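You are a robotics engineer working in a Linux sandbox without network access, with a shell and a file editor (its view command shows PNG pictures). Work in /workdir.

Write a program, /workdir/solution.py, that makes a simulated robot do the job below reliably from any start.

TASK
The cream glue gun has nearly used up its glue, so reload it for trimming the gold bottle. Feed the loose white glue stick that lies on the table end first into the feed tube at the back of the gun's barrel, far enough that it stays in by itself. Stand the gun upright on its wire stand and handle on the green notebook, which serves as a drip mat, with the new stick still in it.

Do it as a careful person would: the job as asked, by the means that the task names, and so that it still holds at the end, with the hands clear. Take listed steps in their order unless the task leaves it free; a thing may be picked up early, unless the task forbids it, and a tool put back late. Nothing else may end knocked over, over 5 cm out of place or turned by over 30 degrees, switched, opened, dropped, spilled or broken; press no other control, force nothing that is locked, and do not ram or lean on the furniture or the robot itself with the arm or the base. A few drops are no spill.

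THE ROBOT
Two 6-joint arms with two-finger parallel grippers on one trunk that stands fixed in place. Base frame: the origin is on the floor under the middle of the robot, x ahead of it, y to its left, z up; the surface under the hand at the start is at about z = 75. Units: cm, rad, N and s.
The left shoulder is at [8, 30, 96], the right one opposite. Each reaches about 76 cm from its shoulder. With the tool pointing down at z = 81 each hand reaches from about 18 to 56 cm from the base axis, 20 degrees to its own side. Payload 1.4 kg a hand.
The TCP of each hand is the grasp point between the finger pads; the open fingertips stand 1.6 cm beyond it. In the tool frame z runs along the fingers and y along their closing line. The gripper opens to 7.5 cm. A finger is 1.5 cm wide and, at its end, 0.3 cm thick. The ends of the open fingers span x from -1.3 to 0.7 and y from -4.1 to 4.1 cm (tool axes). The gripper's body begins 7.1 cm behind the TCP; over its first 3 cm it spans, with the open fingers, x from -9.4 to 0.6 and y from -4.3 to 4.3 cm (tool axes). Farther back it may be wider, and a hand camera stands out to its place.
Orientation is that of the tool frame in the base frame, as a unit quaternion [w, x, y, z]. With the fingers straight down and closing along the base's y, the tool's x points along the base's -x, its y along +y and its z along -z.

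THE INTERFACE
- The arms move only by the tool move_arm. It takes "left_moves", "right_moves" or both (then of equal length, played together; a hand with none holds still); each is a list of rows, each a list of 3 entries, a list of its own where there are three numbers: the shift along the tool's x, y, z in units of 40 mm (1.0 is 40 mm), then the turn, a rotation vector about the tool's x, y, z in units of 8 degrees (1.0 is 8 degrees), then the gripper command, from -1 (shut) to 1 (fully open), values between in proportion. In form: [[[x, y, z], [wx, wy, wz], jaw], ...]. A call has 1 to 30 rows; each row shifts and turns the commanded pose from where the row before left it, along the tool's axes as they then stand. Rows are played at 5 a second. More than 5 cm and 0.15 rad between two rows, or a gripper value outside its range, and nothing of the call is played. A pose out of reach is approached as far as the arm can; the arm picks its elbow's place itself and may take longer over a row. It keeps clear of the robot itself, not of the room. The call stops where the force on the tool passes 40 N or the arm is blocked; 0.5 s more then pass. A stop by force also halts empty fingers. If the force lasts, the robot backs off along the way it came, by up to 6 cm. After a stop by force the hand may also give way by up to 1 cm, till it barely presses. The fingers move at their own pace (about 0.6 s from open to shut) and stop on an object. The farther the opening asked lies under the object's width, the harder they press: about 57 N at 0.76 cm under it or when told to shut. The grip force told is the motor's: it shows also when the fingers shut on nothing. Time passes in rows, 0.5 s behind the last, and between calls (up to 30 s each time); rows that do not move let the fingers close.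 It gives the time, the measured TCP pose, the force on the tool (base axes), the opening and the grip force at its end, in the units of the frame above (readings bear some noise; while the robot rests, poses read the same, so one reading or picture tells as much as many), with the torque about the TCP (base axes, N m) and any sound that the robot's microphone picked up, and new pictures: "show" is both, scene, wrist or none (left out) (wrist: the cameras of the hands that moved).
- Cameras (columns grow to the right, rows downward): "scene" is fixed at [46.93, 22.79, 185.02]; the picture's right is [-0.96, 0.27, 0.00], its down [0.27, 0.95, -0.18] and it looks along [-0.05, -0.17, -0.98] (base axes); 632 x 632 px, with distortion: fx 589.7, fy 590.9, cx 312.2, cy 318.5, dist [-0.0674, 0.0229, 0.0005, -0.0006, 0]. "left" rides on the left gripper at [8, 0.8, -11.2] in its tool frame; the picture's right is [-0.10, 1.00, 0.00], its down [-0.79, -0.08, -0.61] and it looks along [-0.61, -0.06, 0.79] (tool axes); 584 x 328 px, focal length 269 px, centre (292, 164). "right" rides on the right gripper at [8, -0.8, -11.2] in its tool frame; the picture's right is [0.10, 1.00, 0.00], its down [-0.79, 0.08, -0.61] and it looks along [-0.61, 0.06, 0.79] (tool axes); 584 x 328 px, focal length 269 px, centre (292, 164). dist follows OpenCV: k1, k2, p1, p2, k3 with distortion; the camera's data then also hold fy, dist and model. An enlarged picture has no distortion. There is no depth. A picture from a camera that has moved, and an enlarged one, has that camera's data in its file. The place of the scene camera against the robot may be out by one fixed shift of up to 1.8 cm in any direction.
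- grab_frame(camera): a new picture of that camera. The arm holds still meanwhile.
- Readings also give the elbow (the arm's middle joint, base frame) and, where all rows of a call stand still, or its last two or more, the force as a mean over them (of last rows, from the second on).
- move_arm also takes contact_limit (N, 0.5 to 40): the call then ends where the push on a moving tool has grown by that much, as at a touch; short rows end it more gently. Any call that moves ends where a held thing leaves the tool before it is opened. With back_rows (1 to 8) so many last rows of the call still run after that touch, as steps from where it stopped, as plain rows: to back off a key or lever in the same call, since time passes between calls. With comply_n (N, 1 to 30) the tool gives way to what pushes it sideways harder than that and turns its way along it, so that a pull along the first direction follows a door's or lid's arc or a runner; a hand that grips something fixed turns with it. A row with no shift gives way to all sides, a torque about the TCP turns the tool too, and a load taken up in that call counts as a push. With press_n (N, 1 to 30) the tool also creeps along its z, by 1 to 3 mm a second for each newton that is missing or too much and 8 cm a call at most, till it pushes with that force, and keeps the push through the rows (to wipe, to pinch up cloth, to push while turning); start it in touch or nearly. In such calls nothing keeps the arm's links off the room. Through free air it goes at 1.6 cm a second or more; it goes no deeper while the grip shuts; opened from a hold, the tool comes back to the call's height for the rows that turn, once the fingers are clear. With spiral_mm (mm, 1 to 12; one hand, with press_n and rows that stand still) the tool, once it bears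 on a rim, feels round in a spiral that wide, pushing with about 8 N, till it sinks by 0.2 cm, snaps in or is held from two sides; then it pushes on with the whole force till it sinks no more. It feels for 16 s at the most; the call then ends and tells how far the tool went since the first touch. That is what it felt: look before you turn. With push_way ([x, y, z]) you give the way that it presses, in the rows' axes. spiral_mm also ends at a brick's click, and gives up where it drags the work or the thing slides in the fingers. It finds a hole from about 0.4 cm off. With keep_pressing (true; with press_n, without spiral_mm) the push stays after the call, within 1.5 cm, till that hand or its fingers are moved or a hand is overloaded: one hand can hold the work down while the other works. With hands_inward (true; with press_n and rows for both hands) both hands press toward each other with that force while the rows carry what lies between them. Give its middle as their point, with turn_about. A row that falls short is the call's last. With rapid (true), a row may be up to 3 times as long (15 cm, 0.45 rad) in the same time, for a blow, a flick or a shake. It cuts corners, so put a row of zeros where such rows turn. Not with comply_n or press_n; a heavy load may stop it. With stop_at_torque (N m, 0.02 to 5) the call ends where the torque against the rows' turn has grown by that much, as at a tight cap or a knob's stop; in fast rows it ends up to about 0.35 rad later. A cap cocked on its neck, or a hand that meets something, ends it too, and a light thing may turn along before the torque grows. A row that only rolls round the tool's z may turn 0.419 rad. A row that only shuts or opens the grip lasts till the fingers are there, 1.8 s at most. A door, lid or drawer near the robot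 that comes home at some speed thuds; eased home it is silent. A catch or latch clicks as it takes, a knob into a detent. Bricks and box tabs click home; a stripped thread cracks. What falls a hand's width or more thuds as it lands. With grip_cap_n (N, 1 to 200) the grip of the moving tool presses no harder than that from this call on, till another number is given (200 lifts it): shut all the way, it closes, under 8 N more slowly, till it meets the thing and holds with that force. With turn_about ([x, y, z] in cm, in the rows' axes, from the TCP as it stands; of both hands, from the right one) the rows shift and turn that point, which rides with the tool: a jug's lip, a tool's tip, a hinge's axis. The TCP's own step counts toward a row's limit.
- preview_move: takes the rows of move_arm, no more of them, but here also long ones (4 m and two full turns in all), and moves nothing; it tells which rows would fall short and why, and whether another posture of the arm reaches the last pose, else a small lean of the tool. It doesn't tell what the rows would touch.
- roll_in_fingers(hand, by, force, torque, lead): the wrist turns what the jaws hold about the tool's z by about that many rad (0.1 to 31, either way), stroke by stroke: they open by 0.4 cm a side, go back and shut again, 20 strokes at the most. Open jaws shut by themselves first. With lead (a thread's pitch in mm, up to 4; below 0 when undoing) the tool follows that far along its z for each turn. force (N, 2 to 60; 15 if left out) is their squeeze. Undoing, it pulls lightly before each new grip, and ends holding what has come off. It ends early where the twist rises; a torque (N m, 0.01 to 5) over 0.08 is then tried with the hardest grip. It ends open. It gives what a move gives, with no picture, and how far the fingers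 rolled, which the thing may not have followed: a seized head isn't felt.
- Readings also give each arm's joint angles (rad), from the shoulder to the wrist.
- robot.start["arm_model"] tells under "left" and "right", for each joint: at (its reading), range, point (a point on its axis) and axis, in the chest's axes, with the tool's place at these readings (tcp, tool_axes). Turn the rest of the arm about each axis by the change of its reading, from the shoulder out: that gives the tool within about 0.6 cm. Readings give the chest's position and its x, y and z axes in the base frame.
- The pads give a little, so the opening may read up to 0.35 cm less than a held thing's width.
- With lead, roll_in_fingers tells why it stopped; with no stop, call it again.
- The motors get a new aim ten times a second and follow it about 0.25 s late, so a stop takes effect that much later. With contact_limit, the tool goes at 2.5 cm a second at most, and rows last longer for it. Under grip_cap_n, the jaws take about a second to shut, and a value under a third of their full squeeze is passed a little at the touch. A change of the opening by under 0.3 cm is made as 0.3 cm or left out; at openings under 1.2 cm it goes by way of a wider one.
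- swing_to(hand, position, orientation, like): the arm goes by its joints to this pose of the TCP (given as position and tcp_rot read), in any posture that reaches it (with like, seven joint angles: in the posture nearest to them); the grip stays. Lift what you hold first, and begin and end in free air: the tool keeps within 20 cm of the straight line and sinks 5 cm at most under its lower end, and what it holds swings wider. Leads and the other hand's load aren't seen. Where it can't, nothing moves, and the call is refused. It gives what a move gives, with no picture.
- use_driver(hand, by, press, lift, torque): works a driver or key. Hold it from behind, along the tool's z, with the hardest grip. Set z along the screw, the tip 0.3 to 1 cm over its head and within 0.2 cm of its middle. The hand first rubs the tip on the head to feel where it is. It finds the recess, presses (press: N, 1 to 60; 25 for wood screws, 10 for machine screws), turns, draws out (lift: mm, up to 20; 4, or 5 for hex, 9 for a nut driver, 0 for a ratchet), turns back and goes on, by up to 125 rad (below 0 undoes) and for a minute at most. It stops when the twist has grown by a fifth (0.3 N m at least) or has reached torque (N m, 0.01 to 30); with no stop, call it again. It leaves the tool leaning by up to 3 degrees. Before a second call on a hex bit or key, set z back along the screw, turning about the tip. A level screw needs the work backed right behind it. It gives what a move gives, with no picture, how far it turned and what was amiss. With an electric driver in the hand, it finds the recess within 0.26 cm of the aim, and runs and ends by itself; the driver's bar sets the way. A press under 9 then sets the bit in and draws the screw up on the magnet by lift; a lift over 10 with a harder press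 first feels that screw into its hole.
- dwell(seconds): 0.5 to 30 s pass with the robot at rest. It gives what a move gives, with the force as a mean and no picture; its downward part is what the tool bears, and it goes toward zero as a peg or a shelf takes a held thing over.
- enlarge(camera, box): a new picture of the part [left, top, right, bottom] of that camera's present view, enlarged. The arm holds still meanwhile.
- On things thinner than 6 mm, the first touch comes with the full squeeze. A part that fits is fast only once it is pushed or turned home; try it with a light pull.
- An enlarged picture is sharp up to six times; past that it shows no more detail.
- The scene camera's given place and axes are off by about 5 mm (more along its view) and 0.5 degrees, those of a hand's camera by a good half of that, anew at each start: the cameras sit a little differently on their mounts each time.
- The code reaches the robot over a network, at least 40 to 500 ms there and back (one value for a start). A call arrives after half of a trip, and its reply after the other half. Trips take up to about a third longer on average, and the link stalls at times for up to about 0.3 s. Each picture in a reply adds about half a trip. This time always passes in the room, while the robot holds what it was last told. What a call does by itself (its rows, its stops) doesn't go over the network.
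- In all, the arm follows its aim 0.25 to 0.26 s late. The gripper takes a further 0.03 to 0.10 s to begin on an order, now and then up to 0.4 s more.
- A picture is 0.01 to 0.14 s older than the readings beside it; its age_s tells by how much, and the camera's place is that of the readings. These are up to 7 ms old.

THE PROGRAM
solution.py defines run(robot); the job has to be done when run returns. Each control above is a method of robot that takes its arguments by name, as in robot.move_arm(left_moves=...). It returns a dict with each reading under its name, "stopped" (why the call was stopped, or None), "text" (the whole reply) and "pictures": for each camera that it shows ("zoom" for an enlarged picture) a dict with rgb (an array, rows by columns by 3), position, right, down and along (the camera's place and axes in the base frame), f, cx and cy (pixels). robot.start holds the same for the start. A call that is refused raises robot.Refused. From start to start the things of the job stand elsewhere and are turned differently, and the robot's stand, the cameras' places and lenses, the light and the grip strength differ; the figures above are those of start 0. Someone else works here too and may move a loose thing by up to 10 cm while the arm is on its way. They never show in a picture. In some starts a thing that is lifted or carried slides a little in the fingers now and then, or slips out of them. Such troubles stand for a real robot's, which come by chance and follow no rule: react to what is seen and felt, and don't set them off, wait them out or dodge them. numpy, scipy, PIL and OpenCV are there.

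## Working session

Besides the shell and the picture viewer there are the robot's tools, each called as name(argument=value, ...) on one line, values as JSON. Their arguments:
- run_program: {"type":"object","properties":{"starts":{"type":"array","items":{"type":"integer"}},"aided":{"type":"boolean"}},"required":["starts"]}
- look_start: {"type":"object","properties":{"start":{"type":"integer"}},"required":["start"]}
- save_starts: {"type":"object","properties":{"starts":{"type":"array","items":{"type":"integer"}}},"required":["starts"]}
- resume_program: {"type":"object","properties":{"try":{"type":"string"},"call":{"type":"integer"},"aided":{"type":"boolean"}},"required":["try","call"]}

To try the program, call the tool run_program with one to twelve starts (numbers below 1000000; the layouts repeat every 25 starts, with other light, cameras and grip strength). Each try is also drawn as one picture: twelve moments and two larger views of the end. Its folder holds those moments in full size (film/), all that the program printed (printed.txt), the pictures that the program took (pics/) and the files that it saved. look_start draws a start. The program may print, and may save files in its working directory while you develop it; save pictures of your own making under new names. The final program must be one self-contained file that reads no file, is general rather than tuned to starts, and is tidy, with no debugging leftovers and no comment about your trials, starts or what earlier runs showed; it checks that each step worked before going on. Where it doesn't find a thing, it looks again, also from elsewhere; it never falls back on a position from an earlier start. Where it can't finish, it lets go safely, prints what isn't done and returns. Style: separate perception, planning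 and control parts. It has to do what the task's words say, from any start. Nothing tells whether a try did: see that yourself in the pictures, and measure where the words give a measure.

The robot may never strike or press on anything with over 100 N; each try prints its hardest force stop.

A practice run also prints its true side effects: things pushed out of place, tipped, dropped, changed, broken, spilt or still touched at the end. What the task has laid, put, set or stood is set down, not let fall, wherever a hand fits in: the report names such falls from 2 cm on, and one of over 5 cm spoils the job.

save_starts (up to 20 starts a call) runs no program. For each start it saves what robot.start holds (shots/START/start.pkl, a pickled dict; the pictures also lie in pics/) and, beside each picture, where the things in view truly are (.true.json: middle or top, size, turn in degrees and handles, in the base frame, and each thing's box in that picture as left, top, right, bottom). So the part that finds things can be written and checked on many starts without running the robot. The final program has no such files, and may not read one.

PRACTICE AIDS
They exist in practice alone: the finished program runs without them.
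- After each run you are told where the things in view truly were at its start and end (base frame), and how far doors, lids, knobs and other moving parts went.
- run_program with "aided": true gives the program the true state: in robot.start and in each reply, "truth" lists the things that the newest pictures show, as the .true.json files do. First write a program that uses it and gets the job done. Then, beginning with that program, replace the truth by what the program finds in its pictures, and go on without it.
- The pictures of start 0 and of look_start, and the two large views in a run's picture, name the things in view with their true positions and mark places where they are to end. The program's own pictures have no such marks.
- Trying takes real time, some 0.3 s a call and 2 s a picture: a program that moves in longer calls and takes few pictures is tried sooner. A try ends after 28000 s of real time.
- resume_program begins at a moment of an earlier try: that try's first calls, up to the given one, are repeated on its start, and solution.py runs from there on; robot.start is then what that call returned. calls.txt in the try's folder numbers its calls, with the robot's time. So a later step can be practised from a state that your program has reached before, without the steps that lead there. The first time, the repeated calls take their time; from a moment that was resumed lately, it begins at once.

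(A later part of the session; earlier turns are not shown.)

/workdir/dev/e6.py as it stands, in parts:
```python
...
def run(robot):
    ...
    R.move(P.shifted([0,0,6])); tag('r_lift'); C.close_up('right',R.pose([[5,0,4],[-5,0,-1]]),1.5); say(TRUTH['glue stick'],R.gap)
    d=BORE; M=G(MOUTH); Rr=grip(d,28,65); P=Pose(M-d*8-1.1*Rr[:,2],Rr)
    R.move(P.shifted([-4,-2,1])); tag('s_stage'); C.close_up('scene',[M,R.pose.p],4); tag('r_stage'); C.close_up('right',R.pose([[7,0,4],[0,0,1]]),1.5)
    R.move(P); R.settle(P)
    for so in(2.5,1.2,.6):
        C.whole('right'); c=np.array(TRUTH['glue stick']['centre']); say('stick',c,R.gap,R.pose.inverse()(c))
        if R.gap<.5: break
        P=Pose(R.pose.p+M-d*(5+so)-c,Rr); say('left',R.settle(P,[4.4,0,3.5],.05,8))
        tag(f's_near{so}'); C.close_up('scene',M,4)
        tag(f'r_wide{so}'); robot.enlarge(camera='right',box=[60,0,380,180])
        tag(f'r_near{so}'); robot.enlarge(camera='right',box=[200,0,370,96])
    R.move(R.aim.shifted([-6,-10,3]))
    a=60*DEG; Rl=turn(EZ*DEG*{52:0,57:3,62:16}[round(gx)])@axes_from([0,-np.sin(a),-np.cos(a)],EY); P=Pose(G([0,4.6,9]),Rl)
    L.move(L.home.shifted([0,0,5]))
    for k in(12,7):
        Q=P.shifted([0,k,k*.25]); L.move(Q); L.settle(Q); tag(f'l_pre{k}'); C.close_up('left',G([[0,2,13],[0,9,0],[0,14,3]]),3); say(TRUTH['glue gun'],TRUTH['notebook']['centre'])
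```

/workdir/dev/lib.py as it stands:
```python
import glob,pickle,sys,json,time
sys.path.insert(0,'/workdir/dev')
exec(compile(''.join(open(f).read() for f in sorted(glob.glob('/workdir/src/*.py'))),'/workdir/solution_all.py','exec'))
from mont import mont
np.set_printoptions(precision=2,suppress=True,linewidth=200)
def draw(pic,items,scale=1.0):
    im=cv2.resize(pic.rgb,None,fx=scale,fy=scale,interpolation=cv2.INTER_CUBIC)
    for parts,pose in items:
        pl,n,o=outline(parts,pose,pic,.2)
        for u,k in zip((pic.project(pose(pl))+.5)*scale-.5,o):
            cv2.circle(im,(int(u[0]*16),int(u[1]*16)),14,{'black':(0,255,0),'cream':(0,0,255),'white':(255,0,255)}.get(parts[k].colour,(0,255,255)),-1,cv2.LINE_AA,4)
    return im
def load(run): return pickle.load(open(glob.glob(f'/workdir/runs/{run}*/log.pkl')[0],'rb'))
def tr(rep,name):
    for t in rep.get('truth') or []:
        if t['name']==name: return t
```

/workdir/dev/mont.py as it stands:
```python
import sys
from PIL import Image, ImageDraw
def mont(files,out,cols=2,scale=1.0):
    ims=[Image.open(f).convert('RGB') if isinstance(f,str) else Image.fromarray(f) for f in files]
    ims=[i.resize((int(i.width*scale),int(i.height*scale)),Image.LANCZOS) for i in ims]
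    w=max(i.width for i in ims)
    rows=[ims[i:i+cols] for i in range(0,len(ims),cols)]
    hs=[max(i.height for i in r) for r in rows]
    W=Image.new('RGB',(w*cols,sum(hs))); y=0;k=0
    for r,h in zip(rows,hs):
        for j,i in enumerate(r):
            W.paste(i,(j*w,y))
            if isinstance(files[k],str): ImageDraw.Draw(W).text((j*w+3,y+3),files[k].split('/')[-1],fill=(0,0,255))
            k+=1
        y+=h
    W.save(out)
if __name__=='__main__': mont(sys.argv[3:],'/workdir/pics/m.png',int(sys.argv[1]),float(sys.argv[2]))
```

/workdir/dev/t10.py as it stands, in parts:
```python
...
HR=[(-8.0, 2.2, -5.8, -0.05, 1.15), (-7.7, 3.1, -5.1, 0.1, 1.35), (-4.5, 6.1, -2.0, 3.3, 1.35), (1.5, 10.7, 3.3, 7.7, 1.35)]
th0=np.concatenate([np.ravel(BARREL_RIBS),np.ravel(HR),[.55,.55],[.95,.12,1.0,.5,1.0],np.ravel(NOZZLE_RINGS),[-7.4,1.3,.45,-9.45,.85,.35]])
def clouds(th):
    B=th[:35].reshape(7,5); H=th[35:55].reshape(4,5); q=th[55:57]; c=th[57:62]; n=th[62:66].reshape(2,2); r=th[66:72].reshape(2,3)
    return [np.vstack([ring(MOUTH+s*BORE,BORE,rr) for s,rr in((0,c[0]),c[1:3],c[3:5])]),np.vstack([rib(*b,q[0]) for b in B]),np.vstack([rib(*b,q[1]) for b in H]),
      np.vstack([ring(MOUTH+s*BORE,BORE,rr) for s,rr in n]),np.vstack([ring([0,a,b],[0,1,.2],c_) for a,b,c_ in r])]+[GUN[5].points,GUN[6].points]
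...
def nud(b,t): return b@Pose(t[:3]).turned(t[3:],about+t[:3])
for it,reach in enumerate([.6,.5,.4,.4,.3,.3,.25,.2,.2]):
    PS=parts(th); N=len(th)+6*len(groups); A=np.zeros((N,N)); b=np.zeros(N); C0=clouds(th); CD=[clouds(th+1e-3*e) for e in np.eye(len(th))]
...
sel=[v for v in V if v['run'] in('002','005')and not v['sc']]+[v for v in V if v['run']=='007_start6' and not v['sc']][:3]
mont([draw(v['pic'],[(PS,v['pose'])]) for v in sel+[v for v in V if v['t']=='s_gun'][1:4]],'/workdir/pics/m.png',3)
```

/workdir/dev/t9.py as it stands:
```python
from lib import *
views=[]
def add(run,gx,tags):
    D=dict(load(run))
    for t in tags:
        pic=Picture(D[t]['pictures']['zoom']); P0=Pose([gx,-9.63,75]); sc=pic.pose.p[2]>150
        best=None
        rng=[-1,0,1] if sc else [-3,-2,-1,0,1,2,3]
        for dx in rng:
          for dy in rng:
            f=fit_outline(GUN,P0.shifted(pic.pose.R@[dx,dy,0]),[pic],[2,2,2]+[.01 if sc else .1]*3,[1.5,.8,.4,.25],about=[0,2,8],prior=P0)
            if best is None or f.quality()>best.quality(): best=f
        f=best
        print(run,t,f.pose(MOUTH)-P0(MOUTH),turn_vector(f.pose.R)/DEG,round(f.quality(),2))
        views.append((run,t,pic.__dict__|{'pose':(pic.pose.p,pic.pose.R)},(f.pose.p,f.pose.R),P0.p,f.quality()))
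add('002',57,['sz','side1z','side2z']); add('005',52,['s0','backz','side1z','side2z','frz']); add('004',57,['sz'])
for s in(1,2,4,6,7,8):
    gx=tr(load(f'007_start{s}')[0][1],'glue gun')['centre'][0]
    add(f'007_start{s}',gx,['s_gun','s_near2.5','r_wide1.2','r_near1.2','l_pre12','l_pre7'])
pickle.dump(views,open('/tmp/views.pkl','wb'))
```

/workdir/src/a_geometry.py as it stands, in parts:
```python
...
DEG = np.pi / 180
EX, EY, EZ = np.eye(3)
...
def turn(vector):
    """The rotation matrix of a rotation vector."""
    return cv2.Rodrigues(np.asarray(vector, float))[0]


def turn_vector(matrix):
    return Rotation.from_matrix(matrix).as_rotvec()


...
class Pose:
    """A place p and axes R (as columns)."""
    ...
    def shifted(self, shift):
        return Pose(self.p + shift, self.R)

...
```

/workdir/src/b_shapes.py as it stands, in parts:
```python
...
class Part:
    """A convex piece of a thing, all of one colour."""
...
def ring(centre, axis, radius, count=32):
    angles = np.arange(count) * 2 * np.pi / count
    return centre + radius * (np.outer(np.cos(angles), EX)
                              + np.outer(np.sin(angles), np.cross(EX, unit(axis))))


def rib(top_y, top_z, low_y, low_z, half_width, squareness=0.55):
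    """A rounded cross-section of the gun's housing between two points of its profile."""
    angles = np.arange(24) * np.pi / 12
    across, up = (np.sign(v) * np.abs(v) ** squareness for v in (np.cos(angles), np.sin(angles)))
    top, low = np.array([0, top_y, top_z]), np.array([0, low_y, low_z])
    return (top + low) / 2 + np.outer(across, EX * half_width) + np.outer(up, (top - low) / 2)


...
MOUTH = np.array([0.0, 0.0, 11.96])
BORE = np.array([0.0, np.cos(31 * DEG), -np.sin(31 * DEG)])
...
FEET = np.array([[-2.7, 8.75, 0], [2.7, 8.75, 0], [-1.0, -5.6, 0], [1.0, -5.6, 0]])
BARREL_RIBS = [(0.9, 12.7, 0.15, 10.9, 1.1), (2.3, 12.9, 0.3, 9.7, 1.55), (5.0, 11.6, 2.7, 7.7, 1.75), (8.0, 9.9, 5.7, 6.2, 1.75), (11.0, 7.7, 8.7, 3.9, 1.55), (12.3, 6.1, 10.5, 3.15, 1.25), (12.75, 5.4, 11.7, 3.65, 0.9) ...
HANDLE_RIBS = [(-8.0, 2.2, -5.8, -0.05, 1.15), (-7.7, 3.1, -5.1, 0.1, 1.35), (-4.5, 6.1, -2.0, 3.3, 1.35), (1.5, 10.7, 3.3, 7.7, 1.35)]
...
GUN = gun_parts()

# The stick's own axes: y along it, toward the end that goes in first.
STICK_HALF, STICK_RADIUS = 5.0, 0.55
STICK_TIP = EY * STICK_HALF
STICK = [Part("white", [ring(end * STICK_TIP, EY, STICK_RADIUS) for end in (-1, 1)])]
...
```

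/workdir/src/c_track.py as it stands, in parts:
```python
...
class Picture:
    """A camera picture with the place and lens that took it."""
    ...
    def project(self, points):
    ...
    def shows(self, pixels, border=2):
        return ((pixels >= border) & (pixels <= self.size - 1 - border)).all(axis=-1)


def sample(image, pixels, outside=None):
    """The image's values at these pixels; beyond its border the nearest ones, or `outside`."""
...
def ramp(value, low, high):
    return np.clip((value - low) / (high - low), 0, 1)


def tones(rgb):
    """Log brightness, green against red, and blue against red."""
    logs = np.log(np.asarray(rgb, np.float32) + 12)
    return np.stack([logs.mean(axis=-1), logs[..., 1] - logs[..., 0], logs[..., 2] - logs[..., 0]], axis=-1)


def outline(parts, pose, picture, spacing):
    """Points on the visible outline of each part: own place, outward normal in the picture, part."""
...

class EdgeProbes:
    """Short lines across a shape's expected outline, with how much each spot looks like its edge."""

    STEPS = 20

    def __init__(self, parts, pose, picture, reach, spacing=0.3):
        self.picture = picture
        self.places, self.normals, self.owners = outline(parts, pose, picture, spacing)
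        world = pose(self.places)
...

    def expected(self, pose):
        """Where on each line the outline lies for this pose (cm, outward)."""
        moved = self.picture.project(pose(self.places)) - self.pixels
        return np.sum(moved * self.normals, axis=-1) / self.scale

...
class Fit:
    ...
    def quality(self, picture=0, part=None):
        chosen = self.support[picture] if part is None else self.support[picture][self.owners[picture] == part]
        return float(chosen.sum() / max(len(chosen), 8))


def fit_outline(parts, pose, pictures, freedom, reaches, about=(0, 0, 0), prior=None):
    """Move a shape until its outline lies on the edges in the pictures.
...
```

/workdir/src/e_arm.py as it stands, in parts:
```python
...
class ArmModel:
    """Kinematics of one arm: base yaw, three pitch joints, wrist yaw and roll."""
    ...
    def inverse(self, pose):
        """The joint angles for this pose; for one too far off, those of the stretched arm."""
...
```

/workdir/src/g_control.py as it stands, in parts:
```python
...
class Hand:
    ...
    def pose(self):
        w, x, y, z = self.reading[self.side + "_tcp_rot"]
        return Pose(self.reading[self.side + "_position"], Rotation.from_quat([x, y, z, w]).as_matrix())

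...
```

View /workdir/pics/m.png

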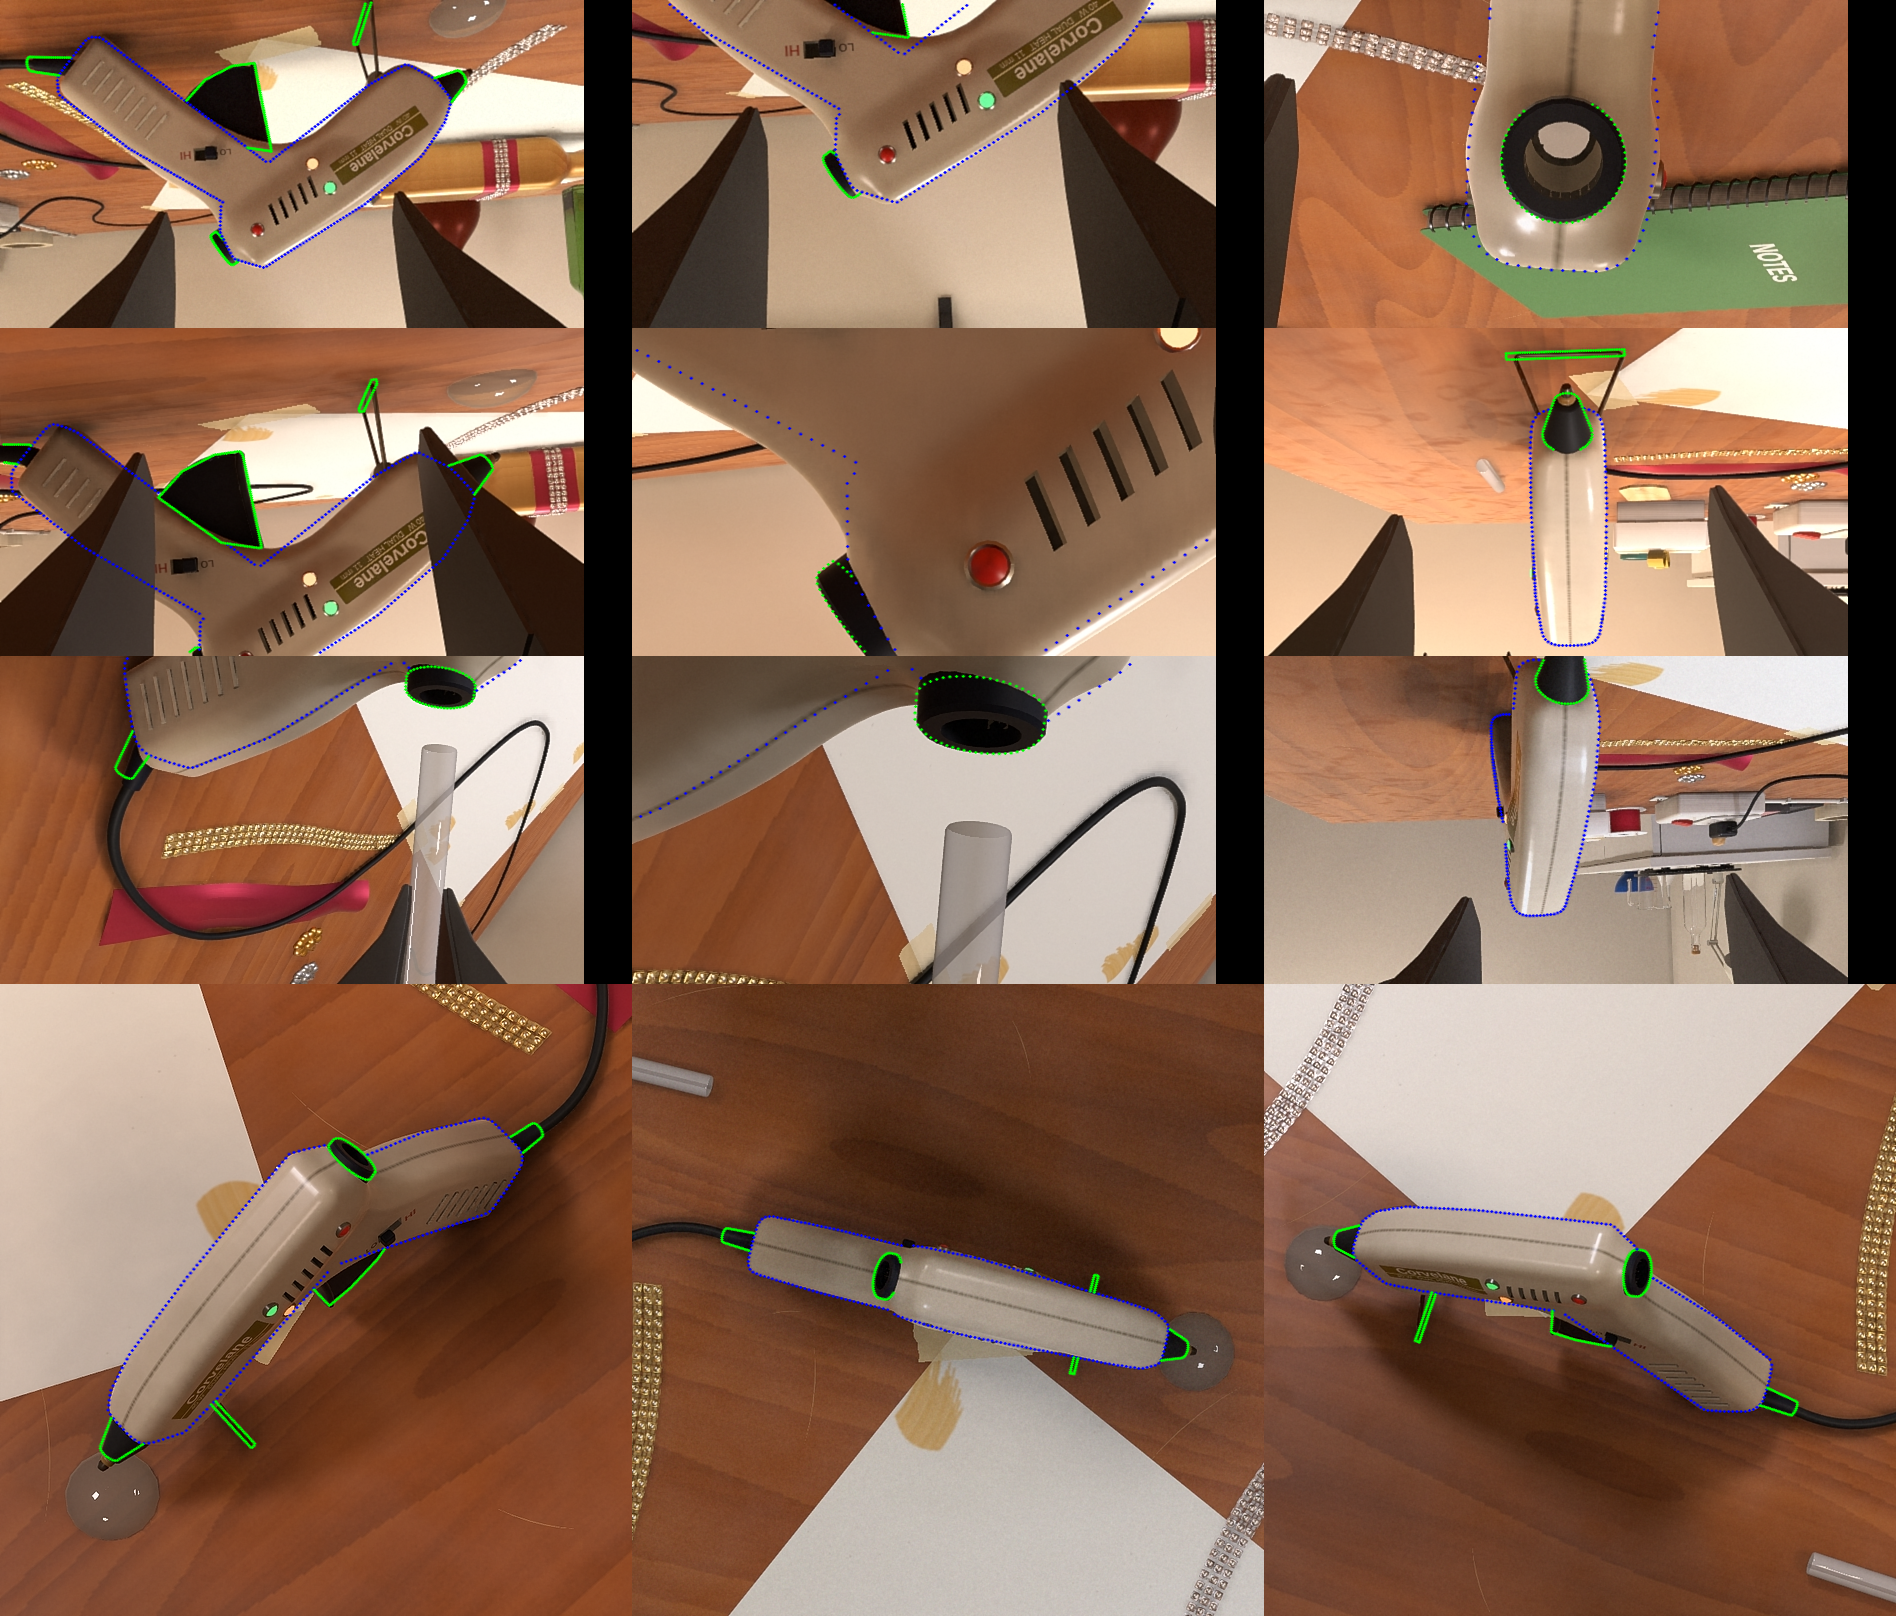

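```bash
cd /workdir/dev && cat > t11.py <<'EOF'
from lib import *
np.set_printoptions(precision=1)
L=load('007_start6'); st=L[0][1]
print({k:v for k,v in L[20][1].items() if k.startswith('right')})
chest=Pose(st["chest position"],np.array(st["chest axes"]).T); M=ArmModel(st['arm_model']['right'],chest)
q0=None
for i,(n,r) in enumerate(L):
    if 'right_position' in r and 25<i<70:
        w,x,y,z=r['right_tcp_rot']; P=Pose(r['right_position'],Rotation.from_quat([x,y,z,w]).as_matrix()); q=M.inverse(P); j=np.array(r['right_joint angles'])
        if q0 is not None: print(i,n,(q-q0)*1e3,(j-j0)*1e3,(P([4.4,0,3.5])-t0)*10)
        q0=q;j0=j;t0=P([4.4,0,3.5])
EOF
python3 t11.py; cat ../runs/007_start6/log.txt | cut -c1-150
```

```text
{}
27 move_arm: [-4.1  0.2 -0.5  0.6  2.   1.9] [-3.  0.  0.  0.  0.  1.  2.] [ 1.1 -2.6  0. ]
28 move_arm: [ 2.6 -0.4  1.6 -2.4 -6.8 -5.9] [ 1.  0.  0.  0.  0. -7. -3.] [-1.5  2.4 -0. ]
33 move_arm: [ 24.9  15.5  -0.3 -14.9  24.9  18.8] [ 25.  16.   0.   0. -15.  26.  15.] [ 0.3 10.4 -5.6]
34 move_arm: [ 2.  -0.3 -0.7 -5.2 10.9 -1.4] [ 3.  0.  0.  0. -6. 11.  0.] [ 1.9 -0.6  0.9]
35 move_arm: [-1.7  0.  -0.3  4.3 -9.   1.9] [ 0. -2.  0.  0.  4. -5.  2.] [-1.3  0.6 -0.2]
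36 move_arm: [ 1.5 -0.2  0.7 -0.4  4.5  1.1] [0. 0. 0. 0. 2. 3. 0.] [ 0.1  0.  -0.3]
41 move_arm: [19.2  7.  -0.8 -2.3 14.9  5.1] [19.  9.  0.  0. -6. 12.  7.] [-1.9  8.2 -3.6]
42 move_arm: [ 0.2 -0.   0.8 -8.1  4.3  3.2] [ 0. -2.  0.  0. -5.  6.  4.] [ 1.8 -0.3  1.3]
43 move_arm: [ 1.  -0.8  2.1 -1.3  8.7  3.4] [0. 2. 0. 0. 0. 7. 1.] [ 0.6 -0.9 -0.4]
44 move_arm: [-1.6  1.6 -2.5 13.8 -8.8 -5.4] [ 0.  0.  0. -2. 14. -6. -7.] [-2.7  0.1 -2.6]
45 move_arm: [ -4.1   2.8  -2.7  -2.6 -12.7  -1.3] [ -5.   2.   0.   0.  -5. -14.   0.] [0.4 0.2 0.7]
46 move_arm: [ 2.7  0.1 -0.  -4.4  4.4  3.6] [ 4.  0.  0.  0. -4.  7.  6.] [0.9 1.  0.9]
47 move_arm: [-1.2 -0.6 -1.3  1.9 -1.  -0.7] [ 0.  0.  0. -2.  0. -1. -2.] [ 0.2 -0.5  0.5]
48 move_arm: [ 4.1 -0.6  0.8 -5.2 14.  -1. ] [ 1.  0.  0.  0. -5. 12.  0.] [ 1.4 -0.1  0.3]
52 move_arm: [-230.6 -270.4  273.2   10.3 -181.7 -125.5] [-230. -271.    0.  271.   14. -183. -128.] [ -55.7 -100.    27.1]
53 move_arm: [-0.3  0.5 -0.3 -0.2 -0.2 -0.2] [ 0.  2.  0.  0. -2.  0.  0.] [ 0.1 -0.1 -0.1]
54 move_arm: [-0.  -0.5  1.1 -0.6 -0.  -0. ] [0. 0. 0. 2. 2. 0. 0.] [-0.2  0.  -0.1]
55 move_arm: [0. 0. 0. 0. 0. 0.] [ 0. -2.  0.  0.  0.  0.  0.] [0. 0. 0.]
57 move_arm: [-0.3 -0.3  0.4 -0.1 -0.2 -0.2] [0. 0. 0. 0. 0. 0. 0.] [-0.1 -0.1  0. ]
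58 move_arm: [ 0.3 -0.   0.  -0.   0.2  0.2] [0. 0. 0. 0. 0. 0. 0.] [0.  0.1 0. ]
59 move_arm: [-0.   0.6  0.4 -1.2 -0.9 -1.5] [0. 2. 0. 0. 0. 0. 0.] [-0.   0.1 -0.2]
60 move_arm: [ 0.  -0.4 -0.1  0.8  0.9  1.5] [ 0. -2.  0.  0.  0.  0.  0.] [ 0.  -0.1  0.1]
61 move_arm: [-0.  -0.3  0.4 -0.1 -0.  -0. ] [0. 0. 0. 0. 0. 0. 0.] [-0.1  0.   0. ]
[8] {'name': 'glue stick', 'centre': [55.0, -27.0, 75.5], 'size': [1.1, 1.1, 10.0], 'yaw': 0.0, 'tilt': 90, 'foot_top_z': [74.9, 76.2]}
[9] down [0.14 0.09 0.72]
[11] gap 0.98 [0.33 0.04 0.63]
[13] {'name': 'glue stick', 'centre': [54.9, -26.9, 80.1], 'size': [1.1, 1.1, 10.0], 'yaw': -2.0, 'tilt': 90, 'foot_top_z': [79.4, 80.9]} 0.98
[20] stick [ 62.8 -16.9  90.1] 0.98 [-0.35 -0.71  2.17]
[28] left 0.12
[32] stick [ 61.9 -16.   90.7] 0.98 [-0.3  -0.77  2.17]
[36] left 0.05
[40] stick [ 62.  -15.2  90.2] 0.98 [-0.52 -0.85  2.15]
[48] left 0.11
[56] {'name': 'glue gun', 'centre': [62.0, -7.3, 81.4], 'size': [24.0, 3.6, 12.8], 'yaw': -90.0, 'tilt': 0, 'foot_top_z': [75.0, 87.8], 'handles': [[6
[62] {'name': 'glue gun', 'centre': [62.0, -7.3, 81.4], 'size': [24.0, 3.6, 12.8], 'yaw': -90.0, 'tilt': 0, 'foot_top_z': [75.0, 87.8], 'handles': [[6
```

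```bash
cd /workdir/dev && cat > t12.py <<'EOF'
from lib import *
ims=[]
for s in(1,4,8):
    D=dict(load(f'007_start{s}'))
    for t in('r_wide1.2','r_hover'):
        rgb=D[t]['pictures']['zoom']['rgb']; T=tones(cv2.GaussianBlur(rgb.astype(np.float32),(0,0),1))
        g=lambda a,l,h: np.repeat((ramp(a,l,h)*255).astype(np.uint8)[...,None],3,2)
        ims+=[rgb,g(T[...,1],-.6,.1)]
    rgb=D['r_wide1.2']['pictures']['zoom']['rgb']; print(s,[rgb[v,170].tolist() for v in range(40,160,12)])
mont(ims,'/workdir/pics/m.png',4,.75)
EOF
python3 t12.py
```

```text
1 [[129, 99, 75], [135, 108, 82], [143, 114, 87], [170, 138, 108], [187, 156, 128], [213, 176, 145], [146, 85, 47], [156, 85, 43], [163, 89, 43], [168, 91, 43]]
4 [[135, 110, 86], [143, 117, 93], [146, 119, 93], [159, 131, 104], [186, 161, 132], [208, 182, 152], [221, 191, 165], [168, 98, 55], [164, 94, 52], [168, 93, 48]]
8 [[148, 112, 86], [154, 120, 89], [167, 134, 102], [187, 154, 122], [202, 167, 133], [208, 173, 141], [154, 83, 44], [168, 90, 43], [175, 97, 47], [166, 87, 43]]
```

View /workdir/pics/m.png

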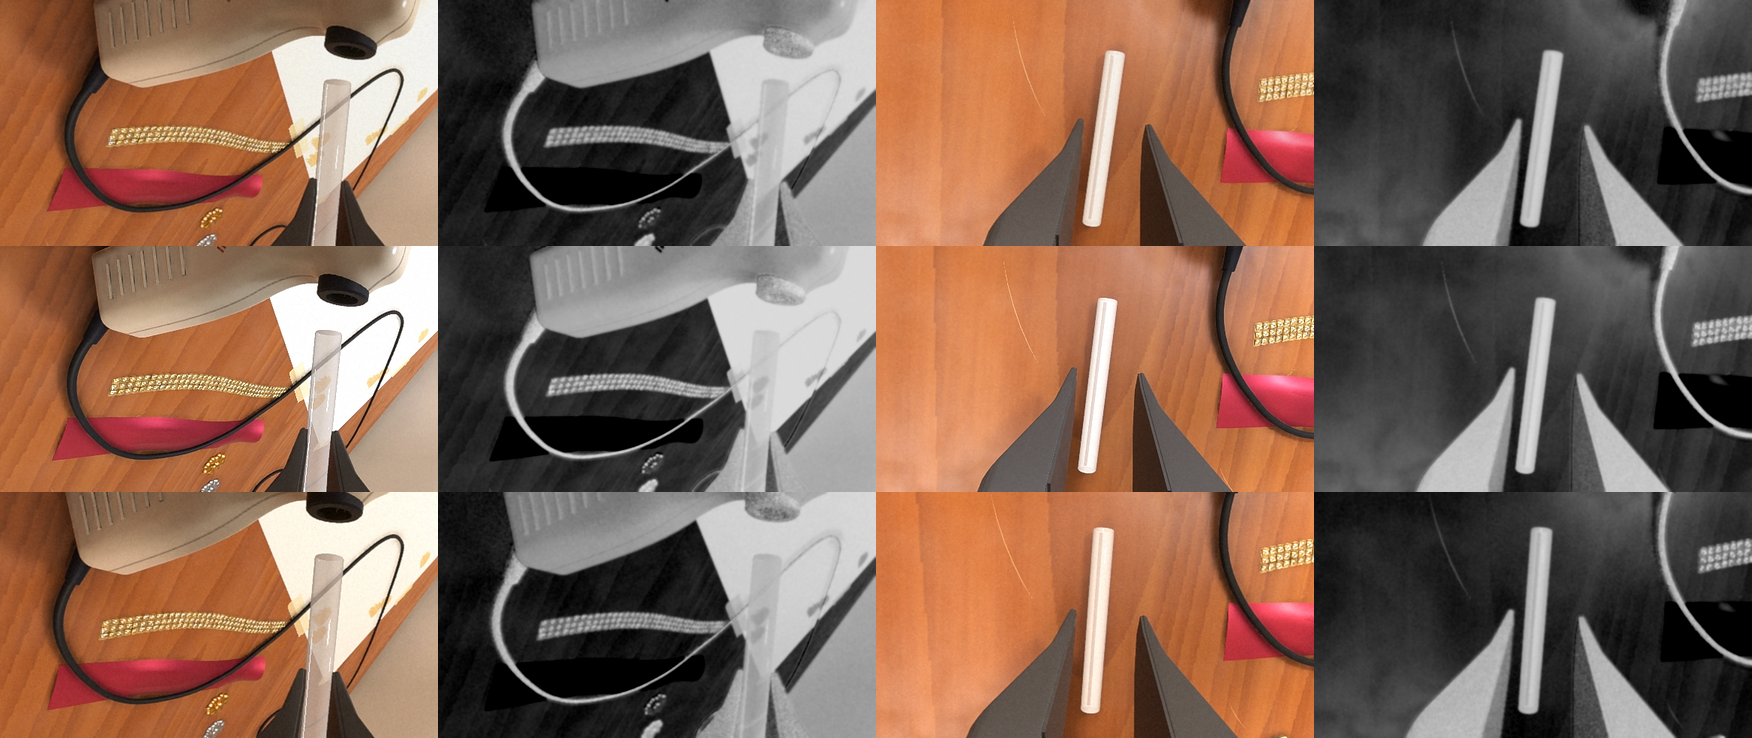

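```bash
cd /workdir && python3 - <<'EOF'
s=open('src/c_track.py').read()
a=s.index('class EdgeProbes'); b=s.index('    def expected(self')
s=s[:a]+'''def edge_likeness(black, far_in, inner, outer, far_out):
    """How much four tones in a row look like the rim of a black part, or else of a pale one."""
    near, far = outer - inner, far_out - far_in
    rise, fall = np.minimum(near, far), -np.maximum(near, far)
    black_rim = ramp(rise[..., 0], 0.05, 0.6) * ramp(inner[..., 0], np.log(125), np.log(85))
    on_wood = ramp(fall[..., 1], 0.02, 0.2)
    on_lighter = 0.9 * ramp(rise[..., 0], 0.02, 0.25) * ramp(rise[..., 1], 0.3, 0.2)
    on_darker = 0.6 * ramp(fall[..., 0], 0.1, 0.6)
    pale_rim = np.max([on_wood, on_lighter, on_darker], axis=0) * ramp(inner[..., 0], np.log(55), np.log(80))
    return np.where(black, black_rim, pale_rim)


class Outline:
    """A shape's expected outline in one picture."""

    def __init__(self, parts, pose, picture, spacing):
        self.picture = picture
        self.places, self.normals, self.owners = outline(parts, pose, picture, spacing)
        self.pixels = picture.project(pose(self.places))
        self.scale = picture.scale(pose(self.places))
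        self.black = np.array([part.colour == "black" for part in parts])[self.owners, None]
        self.across = (self.normals * self.scale[:, None])[:, None]


def slide_outline(parts, pose, picture, reach, step):
    """Slide a shape across the view, by up to `reach` cm, to where its outline meets most edges."""
    rim = Outline(parts, pose, picture, 2 * step)
    if len(rim.places) < 8:
        return pose
    scale = np.median(rim.scale)
    image = tones(cv2.GaussianBlur(picture.rgb.astype(np.float32), (0, 0), max(0.7, 0.5 * step * scale)))
    marks = np.arange(-int(reach / step), int(reach / step) + 1) * step
    shifts = np.array([(a, b) for a in marks for b in marks if np.hypot(a, b) <= reach])
    spots = rim.pixels[:, None] + shifts * rim.scale[:, None, None]
    gap = max(step, 1.5 / scale)
    likeness = edge_likeness(rim.black, *(sample(image, spots + k * gap * rim.across) for k in (-1.5, -1, 1, 1.5)))
    score = (likeness * picture.shows(spots)).mean(axis=0) * (1 - 0.1 * np.sum((shifts / reach) ** 2, axis=1))
    return pose.shifted(picture.pose.R[:, :2] @ shifts[score.argmax()])


class EdgeProbes(Outline):
    """Short lines across a shape's expected outline, with how much each spot looks like its edge."""

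    STEPS = 20

    def __init__(self, parts, pose, picture, reach, spacing=0.3):
        super().__init__(parts, pose, picture, spacing)
        self.offsets = np.linspace(-reach, reach, 2 * self.STEPS + 1)
        self.strength = np.zeros((len(self.places), len(self.offsets)))
        if len(self.places):
            self._measure(reach / self.STEPS, spacing)

    def _measure(self, step, spacing):
        typical = np.median(self.scale)
        blur = max(0.7, 0.6 * step * typical)
        image = cv2.GaussianBlur(self.picture.rgb.astype(np.float32), (0, 0), blur)
        along = self.across[..., ::-1] * [1, -1]
        spots = self.pixels[:, None] + self.offsets[None, :, None] * self.across
        gap = 1.6 * np.hypot(blur, 0.8) / typical

        def colour_at(shift):
            return np.mean([sample(image, spots + shift * gap * self.across + k * spacing * along)
                            for k in (-0.15, 0.0, 0.15)], axis=0)

        likeness = edge_likeness(self.black, *(tones(colour_at(shift)) for shift in (-2.2, -1, 1, 2.2)))
        steepness = np.linalg.norm(colour_at(1 / 3) - colour_at(-1 / 3), axis=-1)
        span = 2 * int(1.5 * gap / step) + 1
        crest = (steepness / (ndimage.maximum_filter1d(steepness, max(span, 3), axis=1) + 1e-6)) ** 3
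        self.strength = likeness * crest * self.picture.shows(spots)

'''+s[b:]
open('src/c_track.py','w').write(s)
s=open('dev/t9.py').read()
a=s.index('        best=None'); b=s.index('        print(run')
s=s[:a]+"        f=fit_outline(GUN,slide_outline(GUN,P0,pic,3.5,.25),[pic],[1.5]*3+[.01 if sc else .07]*3,[1,.6,.4,.25],about=[0,2,8],prior=P0)\n"+s[b:]
open('dev/t9.py','w').write(s)
s=open('dev/t10.py').read()
s=s.replace("[.95,.12,1.0,.5,1.0]","[1.0,0,0,.45,1.03]").replace("np.vstack([ring(MOUTH+s*BORE,BORE,rr) for s,rr in((0,c[0]),c[1:3],c[3:5])])","np.vstack([ring(MOUTH,BORE,c[0]),ring(MOUTH+c[3]*BORE,turn(EX*c[1])@BORE,c[4])])")
s=s.replace("[.6,.5,.4,.4,.3,.3,.25,.2,.2]","[.8,.7,.6,.5,.4,.4,.3,.3,.25,.25]").replace("sel+[v for v in V if v['t']=='s_gun'][1:4]","sel").replace(",3)\n",",3,.85)\n") 
s=s.replace("reshape(2,3,.85)","reshape(2,3)")
open('dev/t10.py','w').write(s)
EOF
cd dev; time python3 t9.py | grep -v 's_gun\|s_near\|r_near'; python3 t10.py
```

```text
002 sz [ 0.06 -0.44  2.3 ] [-0.13  0.28  0.42] 0.46
002 side1z [ 0.5   0.09 -0.86] [-0.17  8.66 -1.17] 0.44
002 side2z [-0.6   0.27 -1.16] [-2.02  1.93  2.18] 0.48
005 s0 [ 0.38 -0.11 -0.73] [-0.35 -0.27 -0.32] 0.43
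005 backz [-0.1   0.19 -0.11] [ 0.83  3.39 -2.11] 0.72
005 side1z [-1.22 -1.28  2.29] [-2.04 -2.49 -1.1 ] 0.43
005 side2z [ 0.48 -1.25  2.28] [-3.33  0.81  0.67] 0.62
005 frz [-0.11 -0.58 -0.25] [-0.94 -4.26 -0.98] 0.29
004 sz [ 0.19 -0.97  0.92] [-0.35 -0.01  0.1 ] 0.46
007_start1 r_wide1.2 [1.19 0.76 1.47] [ 2.73 -0.82 -4.37] 0.48
007_start1 l_pre12 [-0.66 -0.54  0.48] [-1.35 -2.87 -1.15] 0.39
007_start1 l_pre7 [-0.51  0.23  0.24] [ 2.72 -0.81 -1.98] 0.4
007_start2 r_wide1.2 [ 0.84  0.42 -0.77] [-1.77 -0.7  -2.1 ] 0.49
007_start2 l_pre12 [-0.14 -0.68 -0.04] [-1.35 -4.72 -1.22] 0.42
007_start2 l_pre7 [0.2  0.29 0.46] [ 1.52 -1.48 -1.4 ] 0.4
007_start4 r_wide1.2 [1.25 0.07 1.12] [ 1.8  -1.23 -4.44] 0.46
007_start4 l_pre12 [-0.15  0.08  1.47] [-1.    0.79  0.71] 0.31
007_start4 l_pre7 [-0.26  1.15  0.64] [3.26 0.87 3.2 ] 0.49
007_start6 r_wide1.2 [1.18 0.67 1.06] [-1.31 -0.15 -1.98] 0.46
007_start6 l_pre12 [-0.3   1.49 -1.16] [ 4.77 -1.45 -0.41] 0.45
007_start6 l_pre7 [-0.12  1.32 -0.11] [ 0.84 -0.64 -0.99] 0.39
007_start7 r_wide1.2 [ 0.51  0.19 -0.37] [-1.74 -0.57 -3.51] 0.48
007_start7 l_pre12 [-0.25  0.37  0.32] [-0.89 -3.18 -0.83] 0.41
007_start7 l_pre7 [-0.09  0.86  0.37] [ 2.05 -1.82 -0.79] 0.43
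007_start8 r_wide1.2 [-0.24  0.32  0.02] [-0.5  -2.83 -2.62] 0.53
007_start8 l_pre12 [-0.07  0.6   0.41] [-1.48 -3.08 -0.13] 0.42
007_start8 l_pre7 [0.21 1.64 0.71] [ 0.01 -0.26 -0.72] 0.45
0.8 0.09365592353817422 1222558.656341782
0.7 0.051295108405010066 1338788.0123617353
0.6 0.044543410708676005 1348747.9785789093
0.5 0.03647118367779943 1356373.697479412
0.4 0.03226746851785625 1323669.5449668444
0.4 0.031844010958006194 1338106.4801027481
0.3 0.027954594667881635 1306176.1281363557
0.3 0.027835536107221767 1292958.6389355022
0.25 0.02511340253107054 1266608.8968515554
0.25 0.02480938132656508 1271146.1756765274
[[ 0.83 12.48  0.04 10.86  1.07]
 [ 2.06 13.06  0.43  9.65  1.67]
 [ 4.78 11.25  2.82  7.96  1.8 ]
 [ 7.99  9.88  5.7   6.2   1.62]
 [11.25  7.91  8.76  3.94  1.5 ]
 [12.52  6.22 10.42  2.85  1.42]
 [12.92  5.36 11.8   3.53  1.08]]
[[-7.94  2.5  -5.63  0.15  1.14]
 [-7.79  2.97 -5.16  0.17  1.48]
 [-4.27  6.6  -1.98  3.29  1.53]
 [ 1.36 10.89  3.23  7.78  1.5 ]]
[0.51 0.42]
[1.01 0.17 0.   0.48 1.05]
[14.64  0.89 16.08  0.45]
[-7.51  1.14  0.5  -9.62  0.76  0.36]
002 [ 0.23 -1.07  0.38]
005 [ 0.44 -0.14 -0.93]
004 [ 0.23 -1.06  0.43]
007_start1 [ 0.61 -1.54  1.01]
007_start2 [ 0.47 -0.16 -1.01]
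007_start4 [-0.42  0.46  0.05]
007_start6 [-1.05  0.62 -0.42]
007_start7 [0.38 0.95 0.15]
007_start8 [-0.6  -0.5   1.03]
real	0m3.572s
user	0m3.349s
sys	0m0.399s
```

View /workdir/pics/m.png

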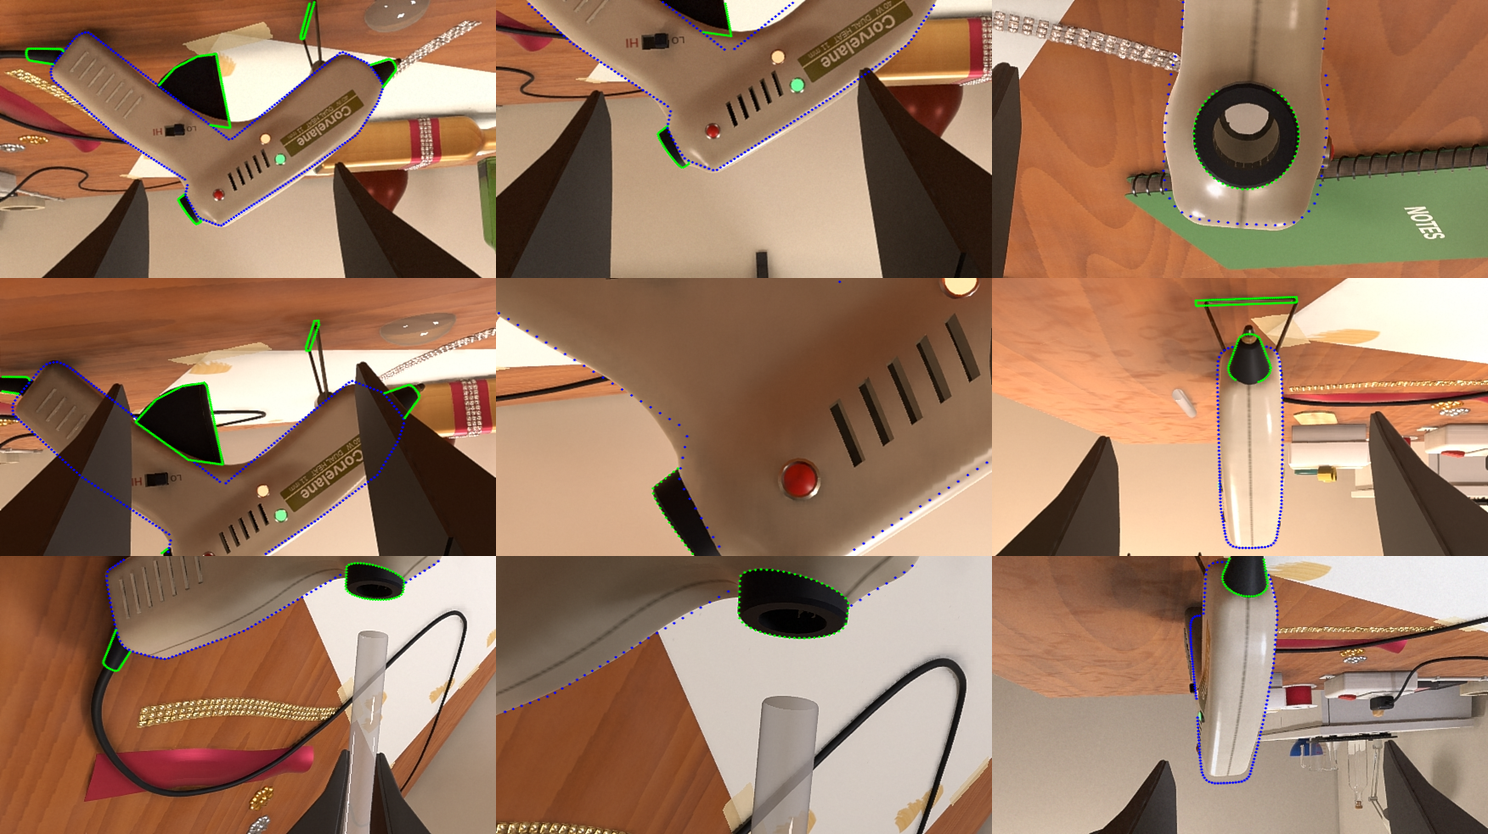

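```bash
cd /workdir && python3 - <<'EOF'
s=open('src/b_shapes.py').read()
a=s.index('BARREL_RIBS = '); b=s.index("# The stick's own axes")
s=s[:a]+'''COLLAR = Part("black", [ring(MOUTH, BORE, 1.01), ring(MOUTH + 0.48 * BORE, turn(0.17 * EX) @ BORE, 1.05)])
BARREL = Part("cream", [rib(*section, 0.51) for section in (
    (0.85, 12.5, 0.05, 10.85, 1.07), (2.05, 13.06, 0.45, 9.65, 1.67), (4.8, 11.25, 2.8, 7.95, 1.8),
    (8.0, 9.9, 5.7, 6.2, 1.62), (11.25, 7.9, 8.75, 3.95, 1.5), (12.5, 6.2, 10.4, 2.85, 1.42),
    (12.9, 5.35, 11.8, 3.55, 1.08))])
HANDLE = Part("cream", [rib(*section, 0.42) for section in (
    (-7.95, 2.5, -5.65, 0.15, 1.14), (-7.8, 2.97, -5.15, 0.17, 1.48), (-4.27, 6.6, -2.0, 3.3, 1.53),
    (1.35, 10.9, 3.25, 7.8, 1.5))])
NOZZLE_SLEEVE = Part("black", [ring(MOUTH + 14.65 * BORE, BORE, 0.9), ring(MOUTH + 16.1 * BORE, BORE, 0.45)])
CORD_SLEEVE = Part("black", [ring([0, -7.5, 1.15], [0, 1, 0.2], 0.5), ring([0, -9.6, 0.75], [0, 1, 0.2], 0.36)])
TRIGGER = Part("black", [(x, y, z) for x in (-0.6, 0.6)
                         for y, z in ((-1.2, 3.9), (0, 2.8), (1.5, 2.2), (2.7, 2.15), (3.2, 6.6), (1.5, 6.2))])
STAND_BAR = Part("black", [(x, y, z) for x in (-2.5, 2.5) for y in (8.65, 8.85) for z in (0.02, 0.22)])
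GUN = [COLLAR, BARREL, HANDLE, NOZZLE_SLEEVE, CORD_SLEEVE, TRIGGER, STAND_BAR]

'''+s[b:]
s=s.replace("half_width, squareness=0.55)","half_width, squareness)")
open('src/b_shapes.py','w').write(s)
EOF
cd dev; cat > t13.py <<'EOF'
from lib import *
ims=[]
for s in(1,2,4,6,7,8):
    L=load(f'007_start{s}'); D=dict(L); names=[n for n,_ in L]; Z=lambda t:Picture(D[t]['pictures']['zoom'])
    gx=tr(L[0][1],'glue gun')['centre'][0]; P0=Pose([gx,-9.63,75]); pic=Z('s_gun')
    G=fit_outline(GUN,slide_outline(GUN,P0,pic,3,.25),[pic],[2,2,.3,.005,.005,.2],[1,.5,.25],about=[0,2,8],prior=P0).pose
    for so in(2.5,1.2,.6):
        i=names.index(f's_near{so}'); r=[x for n,x in L[:i] if 'right_position' in x][-1]
        w,x,y,z=r['right_tcp_rot']; H=Pose(r['right_position'],Rotation.from_quat([x,y,z,w]).as_matrix())
        sn,rw,rn=Z(f's_near{so}'),Z(f'r_wide{so}'),Z(f'r_near{so}')
        G1=fit_outline([COLLAR],G,[sn],[.1,.1,.1,0,0,0],[.25,.2],about=MOUTH).pose
        f=fit_outline(GUN,slide_outline(GUN,G1,rw,4,.25),[rw],[2]*3+[.06]*3,[1,.5,.25],about=MOUTH,prior=G1)
        g=fit_outline([COLLAR],f.pose,[rw],[.1]*3+[0]*3,[.2,.12],about=MOUTH)
        fix=G1@g.pose.inverse(); rw.pose=fix@rw.pose; H=fix@H
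        a=28*DEG; d=np.array([np.cos(a),0,np.sin(a)]); S0=H@Pose([0,0,1.1],np.column_stack([EY,d,np.cross(EY,d)]))
        S=slide_outline(STICK,S0,rw,1.5,.12); S=slide_outline(STICK,S,sn,1.5,.12)
        h=fit_outline(STICK,S,[sn,rw],[1,1,1,.15,0,.15],[.6,.4,.25,.15],about=STICK_TIP,prior=S0); S=h.pose
        rel=P0@G1.inverse()@S; t=tr(D[f'r_wide{so}'],'glue stick'); dd=rel.R[:,1]; ih=H.inverse()@S
        print(s,so,'q %.2f %.2f %.2f %.2f'%(f.quality(),g.quality(),h.quality(0),h.quality(1)),'err',rel.p-t['centre'],'yaw %.1f pitch %.1f'%(rel.yaw/DEG,np.arcsin(-dd[2])/DEG),t['yaw'],t['tilt'],'inhand',ih(STICK_TIP),ih.R[:,1],turn_vector(fix.R)/DEG)
        if so==.6: ims+=[draw(rw,[(GUN,G1),(STICK,S)])[:,200:528],draw(sn,[(GUN,G1),(STICK,S)])[152:480,152:480]]
mont(ims,'/workdir/pics/m.png',6,.9)
EOF
python3 t13.py
```

```text
1 2.5 q 0.83 0.95 0.76 0.54 err [ 0.09 -0.05 -0.03] yaw 2.0 pitch 34.5 44.0 55 inhand [3.58 0.41 4.13] [0.88 0.01 0.47] [-3.67  0.82  2.42]
1 1.2 q 0.82 0.97 0.62 0.49 err [ 0.01 -0.04  0.05] yaw 2.1 pitch 34.6 45.0 55 inhand [3.55 0.38 3.92] [0.88 0.01 0.48] [-3.95  1.4   2.58]
1 0.6 q 0.79 0.96 0.54 0.38 err [ 0.05  0.3  -0.26] yaw 1.9 pitch 35.1 44.0 54 inhand [3.96 0.39 4.17] [0.88 0.   0.48] [-3.95  1.41  2.77]
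2 2.5 q 0.80 0.00 0.73 0.60 err [ 0.08 -0.08 -0.12] yaw -0.9 pitch 30.0 20.0 59 inhand [4.33 0.11 4.25] [ 0.89 -0.    0.45] [ 0.46 -0.21 -1.53]
2 1.2 q 0.83 0.94 0.70 0.62 err [ 0.04 -0.03  0.07] yaw -0.9 pitch 30.0 20.0 59 inhand [4.37 0.12 4.19] [0.89 0.   0.46] [ 0.41  0.39 -1.23]
2 0.6 q 0.82 0.96 0.69 0.60 err [ 0.05 -0.07  0.01] yaw -1.3 pitch 29.7 20.0 60 inhand [4.38 0.09 4.11] [0.89 0.01 0.46] [ 0.39  0.58 -1.13]
4 2.5 q 0.84 0.96 0.24 0.40 err [-0.7   1.   -0.33] yaw 4.2 pitch 31.3 37.0 57 inhand [4.72 0.01 3.79] [0.9  0.02 0.43] [-2.85  1.66  1.29]
4 1.2 q 0.81 0.95 0.25 0.47 err [-0.83 -0.05  0.42] yaw 1.7 pitch 32.4 37.0 56 inhand [3.65 0.   3.14] [0.89 0.03 0.46] [-2.96  1.9   1.35]
4 0.6 q 0.79 0.97 0.25 0.40 err [-0.77  0.25  0.15] yaw 1.2 pitch 32.8 37.0 56 inhand [ 3.96 -0.01  3.44] [0.88 0.02 0.48] [-2.98  1.83  1.51]
6 2.5 q 0.85 0.95 0.67 0.13 err [-0.46 -0.05  1.5 ] yaw 0.9 pitch 28.1 16.0 60 inhand [3.62 1.17 3.77] [0.9  0.02 0.44] [ 1.47  2.16 -2.34]
6 1.2 q 0.83 0.95 0.62 0.06 err [-0.32  0.08  1.09] yaw -1.1 pitch 30.8 16.0 60 inhand [3.66 0.68 4.05] [ 0.88 -0.01  0.48] [ 1.09  2.96 -2.3 ]
6 0.6 q 0.79 0.96 0.55 0.06 err [-0.27 -0.09  1.06] yaw -0.0 pitch 28.7 16.0 59 inhand [3.65 0.71 3.91] [0.89 0.03 0.45] [ 0.99  3.22 -2.08]
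7 2.5 q 0.80 0.98 0.53 0.58 err [-0.02  0.    0.03] yaw -2.2 pitch 31.2 39.0 58 inhand [ 4.17 -0.08  4.21] [ 0.85 -0.01  0.52] [ 1.29 -0.36  1.39]
7 1.2 q 0.84 0.96 0.52 0.57 err [ 0.01 -0.08  0.09] yaw -2.4 pitch 31.1 39.0 58 inhand [ 4.14 -0.06  4.19] [ 0.85 -0.    0.52] [ 1.3  -0.18  1.48]
7 0.6 q 0.80 0.96 0.52 0.53 err [-0.06 -0.04  0.08] yaw -2.3 pitch 31.2 39.0 58 inhand [ 4.25 -0.05  4.22] [ 0.85 -0.    0.52] [ 1.27 -0.12  1.57]
8 2.5 q 0.81 0.99 0.74 0.62 err [ 0.04 -0.08  0.06] yaw -0.6 pitch 30.1 42.0 59 inhand [ 4.36 -0.02  3.59] [0.88 0.01 0.47] [-0.22  0.58 -0.98]
8 1.2 q 0.84 0.96 0.53 0.65 err [ 0.06 -0.04  0.01] yaw -1.8 pitch 31.1 42.0 59 inhand [ 4.36 -0.04  3.54] [0.88 0.01 0.47] [-0.26  0.81 -0.96]
8 0.6 q 0.83 0.96 0.44 0.60 err [ 0.07 -0.07  0.04] yaw -2.1 pitch 31.5 42.0 58 inhand [ 4.38 -0.05  3.5 ] [0.88 0.01 0.48] [-0.42  1.15 -0.93]
```

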